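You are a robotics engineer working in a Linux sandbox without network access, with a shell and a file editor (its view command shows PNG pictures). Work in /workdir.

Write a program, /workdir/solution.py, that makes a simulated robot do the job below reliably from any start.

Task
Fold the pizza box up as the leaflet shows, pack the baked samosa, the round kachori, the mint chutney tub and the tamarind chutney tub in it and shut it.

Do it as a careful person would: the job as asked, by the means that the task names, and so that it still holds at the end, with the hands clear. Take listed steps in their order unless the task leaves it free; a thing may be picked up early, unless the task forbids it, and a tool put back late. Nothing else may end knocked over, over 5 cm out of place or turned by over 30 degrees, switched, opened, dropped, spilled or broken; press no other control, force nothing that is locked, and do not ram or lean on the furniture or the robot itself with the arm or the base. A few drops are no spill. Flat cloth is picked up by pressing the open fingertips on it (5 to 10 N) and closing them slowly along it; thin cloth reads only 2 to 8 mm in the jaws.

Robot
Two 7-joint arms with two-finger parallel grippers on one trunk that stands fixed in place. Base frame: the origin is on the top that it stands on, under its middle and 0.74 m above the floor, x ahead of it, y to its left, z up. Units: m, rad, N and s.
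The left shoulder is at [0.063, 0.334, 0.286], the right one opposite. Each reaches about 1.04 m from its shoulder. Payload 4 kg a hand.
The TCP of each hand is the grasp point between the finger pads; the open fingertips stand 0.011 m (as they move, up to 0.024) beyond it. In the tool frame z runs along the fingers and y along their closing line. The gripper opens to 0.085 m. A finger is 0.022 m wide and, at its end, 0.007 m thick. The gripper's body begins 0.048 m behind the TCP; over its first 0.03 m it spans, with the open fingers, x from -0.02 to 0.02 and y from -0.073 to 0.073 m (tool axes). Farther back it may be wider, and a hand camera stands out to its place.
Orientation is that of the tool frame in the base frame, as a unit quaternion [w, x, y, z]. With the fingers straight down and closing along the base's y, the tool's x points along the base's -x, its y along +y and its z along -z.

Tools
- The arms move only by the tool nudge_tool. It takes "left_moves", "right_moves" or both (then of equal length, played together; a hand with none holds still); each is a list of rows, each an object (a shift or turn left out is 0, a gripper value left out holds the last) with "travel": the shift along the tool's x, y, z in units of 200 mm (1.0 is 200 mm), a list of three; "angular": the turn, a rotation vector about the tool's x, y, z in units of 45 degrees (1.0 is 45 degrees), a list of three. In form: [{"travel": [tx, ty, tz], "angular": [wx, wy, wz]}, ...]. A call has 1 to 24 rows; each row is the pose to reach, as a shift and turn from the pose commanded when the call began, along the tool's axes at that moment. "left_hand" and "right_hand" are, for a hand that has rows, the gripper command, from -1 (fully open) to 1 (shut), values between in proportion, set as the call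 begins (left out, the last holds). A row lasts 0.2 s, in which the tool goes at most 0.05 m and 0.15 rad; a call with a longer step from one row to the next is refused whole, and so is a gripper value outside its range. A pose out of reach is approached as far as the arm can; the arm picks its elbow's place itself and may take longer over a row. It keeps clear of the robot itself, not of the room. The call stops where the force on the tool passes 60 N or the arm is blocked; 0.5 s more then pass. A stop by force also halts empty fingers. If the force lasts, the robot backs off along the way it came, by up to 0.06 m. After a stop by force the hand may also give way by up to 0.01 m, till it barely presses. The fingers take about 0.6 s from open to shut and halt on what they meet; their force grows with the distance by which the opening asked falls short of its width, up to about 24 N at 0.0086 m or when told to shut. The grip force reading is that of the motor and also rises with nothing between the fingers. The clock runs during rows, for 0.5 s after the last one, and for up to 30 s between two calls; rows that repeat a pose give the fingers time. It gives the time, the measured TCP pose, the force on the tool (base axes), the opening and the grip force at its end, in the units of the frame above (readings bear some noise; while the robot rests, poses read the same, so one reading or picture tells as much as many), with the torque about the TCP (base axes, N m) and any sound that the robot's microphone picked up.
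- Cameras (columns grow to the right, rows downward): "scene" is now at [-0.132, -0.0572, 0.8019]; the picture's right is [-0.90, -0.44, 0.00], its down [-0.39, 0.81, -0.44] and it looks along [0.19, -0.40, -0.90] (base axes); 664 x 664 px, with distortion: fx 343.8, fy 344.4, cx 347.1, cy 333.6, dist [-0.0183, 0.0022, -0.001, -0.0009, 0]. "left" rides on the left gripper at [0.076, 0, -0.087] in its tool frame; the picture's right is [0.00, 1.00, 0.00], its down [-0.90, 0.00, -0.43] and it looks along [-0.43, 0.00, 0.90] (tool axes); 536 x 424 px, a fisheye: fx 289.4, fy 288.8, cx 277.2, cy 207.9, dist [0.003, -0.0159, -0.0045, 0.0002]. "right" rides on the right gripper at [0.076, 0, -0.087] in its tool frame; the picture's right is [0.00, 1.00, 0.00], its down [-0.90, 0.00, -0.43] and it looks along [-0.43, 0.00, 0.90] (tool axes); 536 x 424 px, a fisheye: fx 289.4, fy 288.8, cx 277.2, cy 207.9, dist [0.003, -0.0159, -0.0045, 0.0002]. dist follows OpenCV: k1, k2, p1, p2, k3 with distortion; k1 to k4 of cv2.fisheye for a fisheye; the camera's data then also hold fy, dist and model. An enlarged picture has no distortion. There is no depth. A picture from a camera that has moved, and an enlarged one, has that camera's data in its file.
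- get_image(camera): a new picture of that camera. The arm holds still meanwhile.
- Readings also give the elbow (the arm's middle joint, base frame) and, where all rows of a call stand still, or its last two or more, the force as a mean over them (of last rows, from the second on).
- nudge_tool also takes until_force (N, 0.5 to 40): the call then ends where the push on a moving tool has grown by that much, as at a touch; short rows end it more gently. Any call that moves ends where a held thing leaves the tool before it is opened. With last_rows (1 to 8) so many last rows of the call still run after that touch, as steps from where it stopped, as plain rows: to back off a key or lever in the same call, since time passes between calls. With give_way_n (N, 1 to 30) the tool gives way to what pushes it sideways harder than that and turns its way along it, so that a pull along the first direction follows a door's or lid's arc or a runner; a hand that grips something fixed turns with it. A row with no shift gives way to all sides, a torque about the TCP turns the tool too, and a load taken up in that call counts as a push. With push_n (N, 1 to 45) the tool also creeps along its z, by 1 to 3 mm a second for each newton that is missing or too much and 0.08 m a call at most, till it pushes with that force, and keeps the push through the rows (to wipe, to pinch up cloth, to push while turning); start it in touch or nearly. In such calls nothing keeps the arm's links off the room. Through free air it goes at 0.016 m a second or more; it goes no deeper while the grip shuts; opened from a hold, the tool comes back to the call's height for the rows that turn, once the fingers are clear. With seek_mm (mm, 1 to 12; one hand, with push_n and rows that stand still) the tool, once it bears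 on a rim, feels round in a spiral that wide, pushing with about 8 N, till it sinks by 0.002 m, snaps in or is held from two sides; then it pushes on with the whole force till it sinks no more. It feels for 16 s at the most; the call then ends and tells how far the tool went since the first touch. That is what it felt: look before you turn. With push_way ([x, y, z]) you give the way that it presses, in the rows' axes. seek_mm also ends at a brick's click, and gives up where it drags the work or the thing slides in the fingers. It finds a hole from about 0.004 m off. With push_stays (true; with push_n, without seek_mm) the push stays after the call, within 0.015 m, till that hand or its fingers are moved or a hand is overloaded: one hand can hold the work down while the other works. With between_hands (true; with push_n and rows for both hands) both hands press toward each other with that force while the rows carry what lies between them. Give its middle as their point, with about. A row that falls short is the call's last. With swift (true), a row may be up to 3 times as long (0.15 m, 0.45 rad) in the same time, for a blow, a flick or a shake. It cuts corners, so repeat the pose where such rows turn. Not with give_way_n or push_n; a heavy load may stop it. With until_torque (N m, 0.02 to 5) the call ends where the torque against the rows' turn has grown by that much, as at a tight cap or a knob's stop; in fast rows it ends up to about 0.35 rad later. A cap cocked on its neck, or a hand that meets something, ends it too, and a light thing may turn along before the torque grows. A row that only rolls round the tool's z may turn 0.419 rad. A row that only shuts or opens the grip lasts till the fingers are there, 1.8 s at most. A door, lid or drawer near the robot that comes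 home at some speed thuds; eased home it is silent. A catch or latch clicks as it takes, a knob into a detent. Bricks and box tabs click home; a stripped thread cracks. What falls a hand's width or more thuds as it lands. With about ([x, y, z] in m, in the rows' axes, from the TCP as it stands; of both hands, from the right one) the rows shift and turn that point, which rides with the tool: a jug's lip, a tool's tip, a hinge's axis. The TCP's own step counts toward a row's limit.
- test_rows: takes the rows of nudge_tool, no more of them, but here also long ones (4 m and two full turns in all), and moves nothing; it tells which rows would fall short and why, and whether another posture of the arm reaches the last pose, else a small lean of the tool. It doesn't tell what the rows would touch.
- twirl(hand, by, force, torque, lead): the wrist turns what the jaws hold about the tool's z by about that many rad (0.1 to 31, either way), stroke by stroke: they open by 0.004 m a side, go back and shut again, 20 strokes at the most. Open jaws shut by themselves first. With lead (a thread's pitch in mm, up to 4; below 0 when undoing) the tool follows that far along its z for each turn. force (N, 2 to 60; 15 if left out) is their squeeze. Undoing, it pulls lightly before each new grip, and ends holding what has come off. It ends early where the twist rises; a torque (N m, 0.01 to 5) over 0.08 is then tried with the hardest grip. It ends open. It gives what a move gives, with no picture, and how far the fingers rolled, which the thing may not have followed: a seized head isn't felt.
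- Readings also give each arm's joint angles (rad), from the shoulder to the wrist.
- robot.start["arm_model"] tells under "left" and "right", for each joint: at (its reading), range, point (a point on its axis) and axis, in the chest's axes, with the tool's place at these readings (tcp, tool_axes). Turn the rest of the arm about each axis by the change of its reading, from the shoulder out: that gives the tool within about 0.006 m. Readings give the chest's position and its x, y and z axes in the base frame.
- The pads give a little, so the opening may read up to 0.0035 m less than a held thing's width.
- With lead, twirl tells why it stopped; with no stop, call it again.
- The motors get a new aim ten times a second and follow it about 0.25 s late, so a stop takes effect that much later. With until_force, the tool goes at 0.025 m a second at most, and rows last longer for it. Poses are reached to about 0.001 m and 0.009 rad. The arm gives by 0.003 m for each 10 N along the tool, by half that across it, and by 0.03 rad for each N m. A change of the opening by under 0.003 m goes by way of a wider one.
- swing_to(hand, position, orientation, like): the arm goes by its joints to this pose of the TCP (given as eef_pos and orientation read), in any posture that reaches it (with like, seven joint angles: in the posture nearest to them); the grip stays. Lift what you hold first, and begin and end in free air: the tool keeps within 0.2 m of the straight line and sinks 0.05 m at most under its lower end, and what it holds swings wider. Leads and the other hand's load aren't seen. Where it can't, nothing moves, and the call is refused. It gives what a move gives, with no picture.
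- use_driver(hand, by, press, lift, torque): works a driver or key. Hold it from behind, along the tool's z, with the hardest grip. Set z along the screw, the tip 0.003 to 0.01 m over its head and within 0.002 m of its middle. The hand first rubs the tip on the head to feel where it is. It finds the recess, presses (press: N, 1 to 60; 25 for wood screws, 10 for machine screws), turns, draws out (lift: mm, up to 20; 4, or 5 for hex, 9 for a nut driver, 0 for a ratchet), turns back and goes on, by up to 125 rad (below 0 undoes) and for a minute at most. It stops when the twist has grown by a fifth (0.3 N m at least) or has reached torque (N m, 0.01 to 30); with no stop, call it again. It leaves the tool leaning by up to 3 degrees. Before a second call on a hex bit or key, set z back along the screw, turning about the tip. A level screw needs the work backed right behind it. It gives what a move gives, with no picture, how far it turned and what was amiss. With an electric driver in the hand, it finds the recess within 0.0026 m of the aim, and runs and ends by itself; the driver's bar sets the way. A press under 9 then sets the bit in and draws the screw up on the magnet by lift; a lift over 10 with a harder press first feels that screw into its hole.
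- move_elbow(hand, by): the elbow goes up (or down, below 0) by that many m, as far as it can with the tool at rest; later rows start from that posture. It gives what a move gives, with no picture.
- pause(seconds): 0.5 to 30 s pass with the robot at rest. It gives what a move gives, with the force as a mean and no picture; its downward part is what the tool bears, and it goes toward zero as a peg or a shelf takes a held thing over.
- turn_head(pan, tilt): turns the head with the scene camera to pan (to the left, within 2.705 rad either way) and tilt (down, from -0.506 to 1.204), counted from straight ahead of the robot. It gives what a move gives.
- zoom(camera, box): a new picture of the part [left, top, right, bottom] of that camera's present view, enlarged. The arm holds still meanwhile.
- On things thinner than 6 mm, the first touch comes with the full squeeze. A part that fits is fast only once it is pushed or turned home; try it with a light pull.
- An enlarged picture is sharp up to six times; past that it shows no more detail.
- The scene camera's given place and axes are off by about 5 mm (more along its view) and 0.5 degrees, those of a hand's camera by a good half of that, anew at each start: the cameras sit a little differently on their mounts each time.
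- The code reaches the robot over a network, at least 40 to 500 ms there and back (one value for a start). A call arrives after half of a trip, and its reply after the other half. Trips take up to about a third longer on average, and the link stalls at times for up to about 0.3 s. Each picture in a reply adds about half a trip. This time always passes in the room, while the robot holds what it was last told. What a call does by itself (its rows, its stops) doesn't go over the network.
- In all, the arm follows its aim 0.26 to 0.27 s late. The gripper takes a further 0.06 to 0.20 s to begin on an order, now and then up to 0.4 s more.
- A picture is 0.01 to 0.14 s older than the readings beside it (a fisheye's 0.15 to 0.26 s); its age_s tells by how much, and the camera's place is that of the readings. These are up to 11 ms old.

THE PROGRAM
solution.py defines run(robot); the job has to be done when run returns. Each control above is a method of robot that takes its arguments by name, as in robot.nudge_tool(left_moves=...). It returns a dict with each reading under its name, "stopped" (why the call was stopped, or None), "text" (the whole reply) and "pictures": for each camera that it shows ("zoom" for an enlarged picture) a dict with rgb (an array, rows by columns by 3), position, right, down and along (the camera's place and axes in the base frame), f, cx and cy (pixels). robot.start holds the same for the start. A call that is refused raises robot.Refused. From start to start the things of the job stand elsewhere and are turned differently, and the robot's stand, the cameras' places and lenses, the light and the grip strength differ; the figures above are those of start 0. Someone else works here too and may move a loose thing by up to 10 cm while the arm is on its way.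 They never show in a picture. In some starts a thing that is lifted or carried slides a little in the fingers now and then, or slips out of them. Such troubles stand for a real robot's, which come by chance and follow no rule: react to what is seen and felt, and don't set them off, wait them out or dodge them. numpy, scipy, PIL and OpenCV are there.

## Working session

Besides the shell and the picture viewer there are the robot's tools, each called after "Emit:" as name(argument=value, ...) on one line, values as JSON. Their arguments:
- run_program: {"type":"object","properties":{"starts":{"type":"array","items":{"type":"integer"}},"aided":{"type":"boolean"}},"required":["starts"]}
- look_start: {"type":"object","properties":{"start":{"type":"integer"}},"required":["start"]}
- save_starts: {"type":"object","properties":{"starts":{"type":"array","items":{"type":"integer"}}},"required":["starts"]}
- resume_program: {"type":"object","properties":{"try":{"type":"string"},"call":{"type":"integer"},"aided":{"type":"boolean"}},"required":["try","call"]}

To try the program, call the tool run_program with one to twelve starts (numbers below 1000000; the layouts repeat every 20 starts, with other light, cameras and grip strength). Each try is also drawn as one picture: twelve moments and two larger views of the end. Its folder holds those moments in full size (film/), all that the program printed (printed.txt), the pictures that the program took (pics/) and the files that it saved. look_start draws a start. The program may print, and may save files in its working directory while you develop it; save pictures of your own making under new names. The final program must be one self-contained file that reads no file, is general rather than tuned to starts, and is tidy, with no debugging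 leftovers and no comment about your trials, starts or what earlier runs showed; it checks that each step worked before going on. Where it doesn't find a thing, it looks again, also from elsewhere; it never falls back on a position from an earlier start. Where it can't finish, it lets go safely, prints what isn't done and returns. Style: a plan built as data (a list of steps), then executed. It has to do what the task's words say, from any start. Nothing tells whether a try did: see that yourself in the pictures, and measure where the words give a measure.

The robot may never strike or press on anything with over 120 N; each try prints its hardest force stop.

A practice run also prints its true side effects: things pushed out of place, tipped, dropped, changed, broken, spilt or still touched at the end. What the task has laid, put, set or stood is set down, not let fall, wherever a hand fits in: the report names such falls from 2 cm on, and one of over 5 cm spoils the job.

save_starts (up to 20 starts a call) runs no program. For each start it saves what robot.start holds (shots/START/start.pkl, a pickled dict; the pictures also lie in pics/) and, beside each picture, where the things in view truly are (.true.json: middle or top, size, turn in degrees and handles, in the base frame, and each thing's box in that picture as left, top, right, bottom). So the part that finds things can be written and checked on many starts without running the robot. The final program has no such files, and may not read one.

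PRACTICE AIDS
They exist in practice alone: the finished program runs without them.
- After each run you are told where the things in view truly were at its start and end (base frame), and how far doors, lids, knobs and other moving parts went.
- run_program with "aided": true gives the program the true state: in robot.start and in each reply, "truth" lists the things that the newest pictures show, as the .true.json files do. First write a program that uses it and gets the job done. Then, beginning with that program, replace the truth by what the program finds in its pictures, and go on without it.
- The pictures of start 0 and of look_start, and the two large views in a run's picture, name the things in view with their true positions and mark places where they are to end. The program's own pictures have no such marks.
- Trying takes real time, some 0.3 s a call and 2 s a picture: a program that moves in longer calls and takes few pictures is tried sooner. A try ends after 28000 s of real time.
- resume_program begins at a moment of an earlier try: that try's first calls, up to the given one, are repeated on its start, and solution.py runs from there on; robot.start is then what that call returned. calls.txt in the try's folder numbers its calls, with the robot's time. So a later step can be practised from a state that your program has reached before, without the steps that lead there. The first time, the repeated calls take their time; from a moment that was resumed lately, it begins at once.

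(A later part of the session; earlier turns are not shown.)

```bash
cd /workdir/dev; cp -r src src_045; wc -l src/*; cat x.sh; cat aid.py; cat sub.py
```

```text
   110 src/00_head.py
   239 src/10_arm.py
    90 src/20_box.py
   223 src/30_photo.py
   196 src/40_scene.py
   178 src/50_plan.py
   494 src/60_folds.py
   218 src/70_schedule.py
   354 src/80_job.py
  2102 total
#!/bin/bash
# dev/x.sh files... : experiment build
cd /workdir; cat dev/src/[0-9]*.py "$@" > solution.py; python3 -m py_compile solution.py


# ---------------------------------------------------------------- development only
import time, pickle, traceback
np.set_printoptions(precision=3, suppress=True, linewidth=220)
SHORT = {"left lid wing": "left wing", "right lid wing": "right wing", "lid flap": "flap"}
TRUTH, STATE, PICS = {}, {"stop": None}, []


def absorb(reply):
    for thing in reply.get("truth") or []:
        TRUTH[thing["name"]] = thing


def true_box():
    b = TRUTH["pizza box"]
    return Box(shift(*b["centre"][:2]) @ rz(b["yaw"]),
               {SHORT.get(n[10:], n[10:]): t["now"] for n, t in TRUTH.items() if n.startswith("pizza box ") and "now" in t})


def brief(name):
    return "".join(word[0] for word in name.split())


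def angles_text(box):
    return " ".join(f"{brief(n)}={a:.0f}" for n, a in box.angles.items() if abs(a) > 1.5)


def log(*a):
    with open("log.txt", "a") as f:
        print(*a, file=f)


def say(*a):
    rig = STATE["job"].rig
    text = f"[{rig.reading['time_s']:.0f}s] " + " ".join(map(str, a))
    log("##", text)
    with open("story.txt", "a") as f:
        print(text, file=f)


def xy(pose):
    return f"({pose[0,3]:.3f},{pose[1,3]:.3f},{heading(pose):.0f})"


def wrapm(cls, name):
    def deco(fn):
        inner = getattr(cls, name)
        setattr(cls, name, lambda self, *a, **k: fn(self, inner, *a, **k))
    return deco


@wrapm(Rig, "call")
def _(self, inner, tool, **k):
    t0 = time.time()
    r = inner(self, tool, **k)
    hand = k.get("hand") or ("left" if "left_moves" in k else "right")
    B = STATE["job"].box.pose if "job" in STATE else np.eye(4)
    B = shift(*B[:2, 3]) @ rz(heading(B))
    p = inv(B) @ self.pose(hand)
    log(f"{self.reading['time_s']:.1f} rt{time.time()-t0:.1f} {tool[:6]} {hand[0]} n{len(k.get(hand+'_moves',[]))} {k.get('until_force','')}{k.get('by','')}",
        "tip", (1000 * place(p, (0, 0, tip_length(self.opening(hand))))).round(1), "F", (B[:3, :3].T @ self.force(hand)).round(1),
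        "O", (B[:3, :3].T @ self.force(OTHER[hand])).round(1), "w", self.opening(hand), self.reading[hand + "_finger_force"], "q", self.joints(hand).round(2), (r or "")[:70])
    extra = [l for l in self.reading["text"].splitlines() if not l.startswith(("left_", "right_", "time_s", "chest", "head"))]
    extra = [l for l in extra if "joints allow" not in l]
    if extra:
        log("      ", " / ".join(extra)[:300])
    if r and "as was asked" not in r:
        say("STOP", tool, hand, r[:90])
    return r


def picture(self, camera):
    reply = self.robot.get_image(camera=camera)
    absorb(reply)
    STATE["pics"] = STATE.get("pics", 0) + 1
    log("picture", STATE["pics"], camera)
    return reply["pictures"][camera]


Rig.picture = picture
_photo_init = Photo.__init__


def photo_init(self, picture, camera, robot, fix):
    _photo_init(self, picture, camera, robot, fix)
    PICS.append(dict(picture=dict(picture, rgb=cv2.imencode(".png", picture["rgb"])[1]), camera=camera, robot=robot, fix=fix.copy(), truth=dict(TRUTH), n=STATE.get("pics")))


Photo.__init__ = photo_init


def compare(job, tag):
    text = f"{tag} {xy(job.box.pose)} {angles_text(job.box)}"
    if "pizza box" in TRUTH:
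        t = true_box()
        off = inv(job.box.pose) @ t.pose
        text += f"\n        TRUE off {(off[:2,3]*1000).round(1)} {heading(off):.1f} tilt {TRUTH['pizza box']['tilt']} {angles_text(t)}"
        errs = {brief(n): (1000 * norm(p[:2, 3] - TRUTH[n]["centre"][:2])).round() for n, p in job.scene.snacks.items() if n in TRUTH}
        text += "".join(f" {n}:{e:.0f}mm" for n, e in errs.items() if e > 5)
    say(text)


_fit_box = fit_box


def fit_box(photos, box, outcomes=({},)):
    t0 = time.process_time()
    fit = _fit_box(photos, box, outcomes)
    STATE["fit"] = f"agree {agreement(photos, fit):.2f} cpu {time.process_time()-t0:.1f} pics {STATE['pics']}"
    STATE.setdefault("looks", []).append(dict(n=STATE["pics"], pose=box.pose, angles=box.angles, outcomes=outcomes, fit=(fit.pose, fit.angles)))
    if agreement(photos, fit) <= 0.5:
        say("poor fit", STATE["fit"], angles_text(fit))
    return fit


@wrapm(Observer, "look")
def _(self, inner, *a):
    inner(self, *a)
    compare(self, "  look " + STATE["fit"])


@wrapm(Observer, "survey")
def _(self, inner):
    inner(self)
    compare(self, "survey")
    say("snacks", {brief(n): xy(p) for n, p in self.scene.snacks.items()}, "edge", round(self.scene.edge, 3), self.scene.to_wall)


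@wrapm(Observer, "calibrate")
def _(self, inner):
    n = STATE["pics"]
    inner(self)
    compare(self, f"calibrate {STATE['pics']-n} pics")


@wrapm(Scheduler, "schedule")
def _(self, inner, todo):
    t0 = time.process_time()
    visits = inner(self, todo)
    say(f"schedule cpu {time.process_time()-t0:.0f}:", " | ".join(f"{len(v.legs)} legs {xy(v.pose)} " + ",".join(brief(s.name) for s in v.steps) for v in visits))
    return visits


@wrapm(Job, "slide")
def _(self, inner, goal):
    say("slide to", xy(goal))
    inner(self, goal)


@wrapm(Job, "transfer")
def _(self, inner, name, goal):
    say("transfer", name, xy(self.scene.snacks[name]), "to", xy(goal))
    inner(self, name, goal)
    say("  set down", xy(self.scene.snacks[name]), "true", TRUTH.get(name, {}).get("centre"), TRUTH.get(name, {}).get("tilt"))


@wrapm(Job, "team_up")
def _(self, inner, fold):
    t0 = time.process_time()
    r = inner(self, fold)
    say("fold", fold.name, "worker", r[0].hand, r[0].style, f"{r[0].score:.3f}", "holder", r[1].style, f"{r[1].score:.3f}", f"cpu {time.process_time()-t0:.1f}")
    return r


class Enough(Exception):
    pass


@wrapm(Job, "fold")
def _(self, inner, step):
    if STATE["stop"] and STATE["stop"](self, step) or len(self.scheduler.mishaps) > 4 or self.rig.reading["time_s"] > 1700:
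        raise Enough
    try:
        inner(self, step)
    finally:
        if self.rig.clicks != STATE.get("clicks", 0):
            STATE["clicks"] = self.rig.clicks
            say("  clicks", self.rig.clicks)


_print = print


def print(*a, **k):
    if not k and "job" in STATE:
        say(*a)
    _print(*a, **k)


ARM_MODEL = {'left': {'at': [0.47909, 0.54873, 1.05086, 1.37811, -0.47194, 1.47952, -2.59391], 'range': [[-3.05433, 3.05433], [-2.19911, 2.19911], [-3.05433, 3.05433], [0.03491, 2.53073], [-3.05433, 3.05433], [-2.04204, 2.04204], [-3.05433, 3.05433]], 'point': [[0.06, 0.33, -0.1283], [0.0625, 0.3348, 0.0], [0.1628, 0.2899, 0.1795], [0.2629, 0.2343, 0.3562], [0.4429, 0.3373, 0.3343], [0.5331, 0.3921, 0.3247], [0.5332, 0.3919, 0.1572]], 'axis': [[0.0, 0.0, -1.0], [0.4609, 0.8875, 0.0], [0.4628, -0.2404, 0.8532], [-0.4282, 0.7822, 0.4526], [0.8504, 0.5182, -0.0909], [-0.5203, 0.854, -0.0002], [0.0004, 0.0, -1.0]], 'slides': [False, False, False, False, False, False, False], 'tcp': [0.5333, 0.3919, 0.0152], 'tool_axes': [[-1.0, 0.0004, -0.0004], [0.0004, 1.0, 0.0], [0.0004, 0.0, -1.0]]}, 'right': {'at': [0.74613, 0.37001, -0.05742, 1.53135, 0.02147, 1.24058, 2.3349], 'range': [[-3.05433, 3.05433], [-2.19911, 2.19911], [-3.05433, 3.05433], [0.03491, 2.53073], [-3.05433, 3.05433], [-2.04204, 2.04204], [-3.05433, 3.05433]], 'point': [[0.06, -0.33, -0.1283], [0.0636, -0.3339, 0.0], [0.1238, -0.287, 0.1962], [0.1751, -0.2309, 0.3925], [0.307, -0.0841, 0.3251], [0.3762, -0.0116, 0.2908], [0.3761, -0.0114, 0.1233]], 'axis': [[0.0, 0.0, 1.0], [-0.6788, 0.7343, 0.0], [-0.2655, -0.2454, -0.9323], [-0.7169, 0.6969, 0.0207], [-0.6546, -0.6831, 0.324], [-0.7219, 0.692, 0.0003], [0.0001, -0.0004, 1.0]], 'slides': [False, False, False, False, False, False, False], 'tcp':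 [0.3761, -0.0114, -0.0188], 'tool_axes': [[-1.0, 0.0002, 0.0001], [0.0002, 1.0, 0.0004], [-0.0001, 0.0004, -1.0]]}}


@wrapm(Job, "__init__")
def _(self, inner, robot):
    robot.start.setdefault("arm_model", ARM_MODEL)
    absorb(robot.start)
    inner(self, robot)
    STATE["job"] = self


_run = run


def save():
    job = STATE["job"]
    pickle.dump(dict(pics=PICS, looks=STATE.get("looks"), greys=job.greys, fixes=job.fixes, heights=job.scene.heights, arm_model=job.rig.robot.start["arm_model"],
                     counter=(job.scene.to_wall, job.scene.wall, job.scene.edge)), open("data.pkl", "wb"))


def run(robot):
    try:
        _run(robot)
    except Enough:
        say("enough")
    except Exception:
        say(traceback.format_exc())
        _print(traceback.format_exc()[-600:])
    finally:
        say("cpu total %.0f" % time.process_time(), "MB", __import__("resource").getrusage(0).ru_maxrss // 1024)
        save()
def sub(f,a,b,n=1):
    p='/workdir/dev/src/'+f;s=open(p).read();assert s.count(a)>=1,(f,a);open(p,'w').write(s.replace(a,b) if n==0 else s.replace(a,b,n))
```

```bash
cd /workdir/dev; cat src/80_job.py
```

```text
# ---------------------------------------------------------------- looking

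@functools.cache
def views(turns=(0, 180)):
    """Ways to point a hand at the box, in the box's frame. The picture's long side should lie along the box."""
    def path(bearing, tilt, turn, skew):
        return [shift(y=0.06) @ rz(bearing) @ ry(tilt) @ rz(turn + skew - bearing) @ shift(z=0.3) @ DOWN]

    return Ways(path, [dict.fromkeys(range(0, 360, 45), 0), {12: 0, 24: 0.002, 36: 0.008, 48: 0.02},
                       dict.fromkeys(turns, 0), {0: 0, 30: 0.003, -30: 0.003, 60: 0.01, -60: 0.01}])


class Observer:
    """Moves the hands through free air and keeps the scene up to date."""

    def __init__(self, robot):
        self.rig, self.scene = Rig(robot), Scene()
        self.planner = Planner(self.rig, self.scene)
        self.fixes, self.greys = {camera: np.zeros(6) for camera in HANDS + ("scene",)}, {}

    @property
    def box(self):
        return self.scene.box

    def travel(self, moves):
        rig = self.rig
        for hand, rows, width in moves:
            rig.go(hand, rows + rows[-1:] * 2, width, stride=0.05)
            self.unwind(hand)
            lift = rig.arms[hand].elbow_up(rig.pose(hand)[None])[0][0] - rig.elbow(hand)
            if norm(lift) > 0.04 and not Arm.is_wound(rig.joints(hand)):
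                rig.call("move_elbow", hand=hand, by=float(lift[2] + 0.01))

    def unwind(self, hand):
        rig, posture = self.rig, Arm.unwound(self.rig.joints(hand))
        if norm(posture - rig.joints(hand)) > 1 and rig.laden != hand and rig.aim[hand][2, 3] > 0.18 and self.planner.can_swing(hand, posture):
            rig.swing(hand, posture)

    def reach(self, choices, width):
        """Bring a hand to the start of the best choice that there is a route to, and return that choice."""
        for choice in sorted(choices, key=lambda choice: -choice.score):
            for moves, _ in self.planner.approaches(self.planner.stances(), choice, width):
                self.travel(moves)
                return choice
        return None

    def stand_back(self, hand, keep_off=(), least_rows=0):
        """Take a hand to a view of the box, or else aside. Tells whether it has the view."""
        planner = self.planner
        for rise in (0.08, 0.12, 0):
            stances = planner.stances()
            view = next(planner.retreats(stances, hand, views(), self.box.pose, keep_off, least_rows), None)
            found = view or next(planner.retreats(stances, hand, rests(hand), keep_off=keep_off), None)
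            higher = not found and rise and planner.route(stances, hand, [raised(stances[hand].pose, rise)], 0.0)
            self.travel((found or higher or [[]])[0])
            if not higher:
                return bool(view)

    def photo(self, camera):
        robot = np.concatenate([balls for hand in HANDS for balls in (self.rig.balls(hand), self.rig.arms[hand].stub)])
        photo = Photo(self.rig.picture(camera), camera, robot, self.fixes[camera])
        return photo.develop(self.greys[camera]) if camera in self.greys else photo

    def sweep_head(self):
        for pan in sorted((-1.3, 0, 1.3), key=lambda pan: abs(pan - np.sign(self.rig.reading["head pan, tilt"][0]))):
            self.rig.call("turn_head", pan=pan, tilt=1.1)
            yield self.photo("scene")

    def sweep_hands(self, x, turn):
        for y in (0.12, 0.36, 0.6, 0.85):
            for hand in HANDS:
                ways = Ways(lambda flip: [shift(x, SIDE[hand] * y, HIGH) @ rz(turn + flip) @ DOWN], [{0: 0, 180: 0.05}])
                if self.reach(self.planner.rank(hand, ways), 0.0):
                    yield self.photo(hand)

    def develop(self, photos, counter):
        for camera in {photo.camera for photo in photos} - set(self.greys):
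            self.greys[camera] = grey_of([photo for photo in photos if photo.camera == camera], counter)
        return [photo.develop(self.greys[photo.camera]) for photo in photos]

    def survey(self):
        """Find the counter, the flat box, the snacks and everything that is in the way."""
        scene, close = self.scene, []
        for hand in HANDS:
            self.travel([Move(hand, [raised(self.rig.aim[hand], max(0, HIGH - self.rig.aim[hand][2, 3]))], 0.0)])
        wide = self.develop(list(self.sweep_head()), level_grid((0.15, 0), 0.25, CELL, 0))
        scene.find_counter(wide)
        for x, turn in ((0.33, 180), (0.3, 0), (0.55, 180)):
            close += self.develop(list(self.sweep_hands(x, turn)), GROUND[scene.bare])
            scene.snacks = spot_snacks(wide + close)
            missing = [name for name in SNACKS if name not in scene.snacks] + ["box"] * (not scene.find_blank(close))
            if not missing:
                return scene.carve(wide + close + list(self.sweep_head()))
        raise Failed("not in sight: " + ", ".join(missing))

    def calibrate(self):
        """Both hands look at the flat box from both sides, which tells how their cameras sit."""
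        photos = []
        for hand in HANDS:
            for turn in (0, 180):
                if self.reach(self.planner.rank(hand, views((turn,)), self.box.pose), 0.0):
                    photos.append(self.photo(hand))
        self.scene.box = refine(photos, self.box, {}, calibrate=True) if photos else self.box

    def look(self, outcomes=({},)):
        """Fit the box to what the hands see, from other places if need be, and note snacks that have moved."""
        for _ in range(3):
            photos = [self.photo(hand) for hand in HANDS]
            box = fit_box(photos, self.box, outcomes)
            if agreement(photos, box) > 0.5:
                self.scene.move_box(box)
                return self.scene.move_snacks(spot_snacks(photos))
            for hand in HANDS:
                self.stand_back(hand, least_rows=4)
        raise Failed("the box is not in sight")

    def look_for(self, name):
        """Look for a snack from above where it was, then all along the counter."""
        ways = Ways(lambda turn: [self.scene.snacks[name] @ shift(z=HIGH) @ rz(turn) @ DOWN], [TURNS])
        choice = self.reach([choice for hand in HANDS for choice in self.planner.rank(hand, ways)], 0.0)
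        for photo in itertools.chain([self.photo(choice.hand)] if choice else [], self.sweep_hands(0.33, 180)):
            if name in self.scene.move_snacks(spot_snacks([photo]), lost=name):
                return
        raise Failed(f"the {name} is not in sight")


# ---------------------------------------------------------------- the job

SETBACKS = 20                    # how many failed attempts the job puts up with


class Job(Observer):
    """Carries the plan out. Each action checks its own result and raises Failed if it went wrong."""

    def __init__(self, robot):
        super().__init__(robot)
        self.scheduler, self.todo = Scheduler(self.planner), list(PLAN)
        self.calibrated = self.forewarned = False

    def work(self):
        while self.todo:
            visits = self.scheduler.schedule(self.todo)
            try:
                while visits:
                    self.pay(visits)
                    visits.pop(0)
            except Failed as error:
                print("Setback:", error)
                self.scheduler.mishaps.append(Mishap(next(step for step in visits[0].steps if step.kind and step in self.todo), visits[0].pose))
                if len(self.scheduler.mishaps) > SETBACKS:
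                    raise
                self.let_go()
                for hand in HANDS:
                    self.stand_back(hand)
                self.look()

    def pay(self, visits):
        """Make the first of the visits: clear its zone, slide the box there and do its steps."""
        zones, last = [visit.zone for visit in visits], visits[-1].pose
        for name, pose in list(self.scene.snacks.items()):
            if gap_to(zones[0], pose[None, :3, 3])[0] < 0.045 and not self.scene.is_packed(name):
                self.put_aside(name, zones, last @ SLOTS[name])
        for pose in visits[0].legs:
            self.slide(pose)
        if not self.calibrated:
            self.calibrate()
            self.calibrated = True
        for step in visits[0].steps:
            self.fold(step) if step.kind else self.pack(step.name, zones)
            self.todo.remove(step)
            self.planner.failed.clear()

    def let_go(self):
        """Set down what a hand still carries, and lift the hands out of the work."""
        for hand in sorted(HANDS, key=lambda hand: abs(self.rig.force(hand)[2])):
            self.withdraw(hand)

    def withdraw(self, hand):
        rig = self.rig
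        if rig.laden == hand:
            rig.move(hand, [raised(rig.aim[hand], GRASP - 0.003 - rig.aim[hand][2, 3])], until_force=4)
            rig.laden = None
        if rig.aim[hand][2, 3] < 0.13:
            if rig.squeezing(hand):
                rig.move(hand, [rig.aim[hand]], rig.opening(hand) + 0.02)
            rig.move(hand, [raised(rig.aim[hand], 0.14 - rig.aim[hand][2, 3])], stride=0.025)

    def check_box(self, hand):
        """A last look from close by, in case the box was moved while the hand was on its way."""
        self.forewarned = not self.forewarned and has_moved(self.photo(hand), self.box, np.r_[self.scene.snack_balls(), TRUNK + (0, 0, 0, 0.02)])
        if self.forewarned:
            raise Failed("the box is not where it was")

    def slide(self, goal):
        """Slide the box to a pose. Under the fingertips it slips, so it takes more than one stroke."""
        rig, gain = self.rig, 1.3
        for _ in range(7):
            start, gripped = self.box.pose, bool(walls_up(self.box))
            miss = goal[:3, 3] - start[:3, 3]
            if (effort(start, goal) if gripped else norm(miss)) < 0.012:
                return
            stroke = unit(miss) * min(gain * norm(miss), 0.22)
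            ways = slide_ways(self.box, goal if gripped else shift(*stroke) @ start)
            choice = self.reach([choice for hand in HANDS for choice in self.planner.rank(hand, ways, keep=6)], ways.width)
            if not choice:
                raise Failed("no hand can slide the box")
            self.check_box(choice.hand)
            hand, (_, *way, above) = choice.hand, choice.poses
            if gripped:
                rig.go(hand, way[:1], stride=0.03)
                rig.go(hand, way[:1], 0.0)
                rig.go(hand, way[1:], stride=0.02)
                rig.go(hand, way[-1:], WALL_GRIP)
                rig.go(hand, [above])
                self.scene.move_box(Box(goal, self.box.angles))
            else:
                rig.go(hand, [raised(way[0], z) for z in (0.01, -0.005, -0.005)], stride=0.025)
                rig.go(hand, [raised(pose, -0.005) for pose in way[1:]], stride=0.012)
                rig.go(hand, [raised(way[-1], 0.004), above])
                self.scene.move_box(self.box.moved(shift(*stroke / gain)))
            self.stand_back(hand)
            self.look()
            if gripped and effort(self.box.pose, goal) > max(0.7 * effort(start, goal), 0.03):
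                break
            gain = np.clip(norm(stroke) / (norm(self.box.pose[:3, 3] - start[:3, 3]) + 1e-3), 1.1, 1.8)
        raise Failed("the box did not slide into place")

    def team_up(self, fold):
        """Choices for the working and the holding hand, and the moves that bring each to its start."""
        planner, resting = self.planner, self.box
        for _, worker, holder in itertools.islice(iter(lambda: planner.pair(fold, resting.pose), None), 14):
            for to_hold, stances in itertools.islice(planner.approaches(planner.stances(), holder, 0.0), 2):
                self.scene.box = fold.held.moved(resting.pose)
                found = planner.route(stances, worker.hand, worker.poses, 0.0)
                self.scene.box = resting
                if found:
                    return worker, holder, to_hold, found[0]
                planner.frown_on(worker)
            planner.frown_on(holder)
        raise Failed(f"the hands have no room to fold the {fold.name}")

    def fold(self, step):
        fold, resting = step.kind(step.name, self.box.angles), self.box
        work, hold, to_hold, to_work = self.team_up(fold)
        worker, holder = Grip(self.rig, work, resting.pose), Grip(self.rig, hold, resting.pose)
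        self.travel(to_hold)
        self.check_box(holder.hand)
        self.scene.box, in_view = fold.held.moved(resting.pose), False
        try:
            fold.take_hold(holder)
            self.travel(to_work)
            fold.tighten(holder)
            fold.make(worker, holder)
            self.scene.box = self.box.folded(fold.outcomes[0])
            in_view = self.stand_back(worker.hand, hold.balls)
        except Failed as error:
            print("Setback:", error)
            self.withdraw(worker.hand)
        self.scene.box = resting.folded(fold.outcomes[0])
        holder.leave()
        for hand in [holder.hand] + [worker.hand] * (not in_view):
            self.stand_back(hand)
        self.scene.box = resting
        self.look(fold.outcomes)
        if not fold.is_made(self.box.angles):
            self.planner.frown_on(work, hold)
            remedy = fold.remedy(self.box.angles)
            self.todo = [other for other in PLAN if other in self.todo or (remedy and other.kind is remedy)]
            raise Failed(f"the {step.name} did not stay folded")

    def pack(self, name, zones):
        """Put a snack in its slot, by way of a spot on the counter if no hand reaches both."""
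        slot = self.box.pose @ SLOTS[name]
        if not self.scene.is_packed(name):
            if not self.plan_transfer(name, slot):
                self.put_aside(name, zones, slot)
            self.transfer(name, slot)

    def put_aside(self, name, zones, slot):
        spot = next((spot for spot in self.scheduler.free_spots(name, zones, slot)[:6] if self.plan_transfer(name, spot)), None)
        if spot is None:
            raise Failed(f"there is no free spot for the {name}")
        self.transfer(name, spot)

    def plan_transfer(self, name, goal):
        """The pick and the put for taking a snack to the goal, and the moves that lead to each; or None."""
        planner, transfers = self.planner, self.scheduler.transfers(name, self.scene.snacks[name], goal)
        for hand in dict.fromkeys(pick.hand for _, pick, _ in transfers):
            for _, pick, put in [transfer for transfer in transfers if transfer[1].hand == hand][:40:8]:
                for fetch, stances in itertools.islice(planner.approaches(planner.stances(), pick, OPEN), 2):
                    for carry, _ in planner.approaches(stances, put, LOOSE, LOAD):
                        return pick, put, fetch, carry
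        return None

    def transfer(self, name, goal):
        """Pick a snack up and set it down on the goal."""
        rig, scene, sought = self.rig, self.scene, False
        for _ in range(4):
            known, planned = scene.snacks[name], self.plan_transfer(name, goal)
            if not planned:
                raise Failed(f"no hand can move the {name}")
            pick, put, fetch, carry = planned
            self.travel(fetch)
            if name not in scene.move_snacks(spot_snacks([self.photo(pick.hand)], known[:3, 3], 0.16)) and not sought:
                self.look_for(name)
                sought = True
                continue
            seen = scene.snacks[name]
            turn = wrap(3 * (heading(seen) - heading(known))) / 3 * (name == "baked samosa")
            if effort(known, shift(*seen[:3, 3]) @ rz(heading(known) + turn / 3)) < 0.02:
                break
        else:
            raise Failed(f"the {name} is not where it was seen")
        hand, grasp = pick.hand, shift(*seen[:3, 3]) @ rz(turn) @ shift(*-known[:3, 3]) @ pick.poses[1]
        rig.go(hand, [raised(grasp, 0.035)], stride=0.03)
        if rig.touch(hand, grasp, 12):
            raise Failed(f"the fingers met something beside the {name}")
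        rig.go(hand, [grasp], 0.0)
        self.check_grip(hand, name)
        rig.laden = hand
        try:
            rig.go(hand, [raised(grasp, HOVER)], stride=0.03)
            self.check_grip(hand, name)
            self.travel(next(self.planner.approaches(self.planner.stances(), put, LOOSE, LOAD), [carry])[0])
            rig.go(hand, [raised(put.poses[1], 0.015)], stride=0.025)
            self.check_grip(hand, name)
        except Failed:
            scene.snacks[name] = shift(*rig.pose(hand)[:2, 3])
            rig.laden = hand if rig.opening(hand) > 0.02 else None
            raise
        rig.touch(hand, raised(put.poses[1], -0.002), 3)
        rig.laden, scene.snacks[name] = None, goal
        rig.go(hand, [rig.aim[hand]], rig.opening(hand) + 0.014)
        rig.go(hand, put.poses[2:], stride=0.03)
        scene.move_snacks(spot_snacks([self.photo(hand)], goal[:3, 3], 0.1))
        if effort(goal, shift(*scene.snacks[name][:3, 3]) @ rz(heading(goal))) > 0.03:
            raise Failed(f"the {name} is not where it was set down")

    def check_grip(self, hand, name):
        if not 0.035 < self.rig.opening(hand) < 0.062:
            raise Failed(f"the {name} is not in the jaws")


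def run(robot):
    job = Job(robot)
    try:
        job.survey()
        job.work()
        print("The box is folded, packed and shut.")
    except (Failed, robot.Refused) as error:
        job.let_go()
        print(f"Stopped: {error}. Not done:", ", ".join(("fold the " if step.kind else "pack the ") + step.name for step in job.todo))
```

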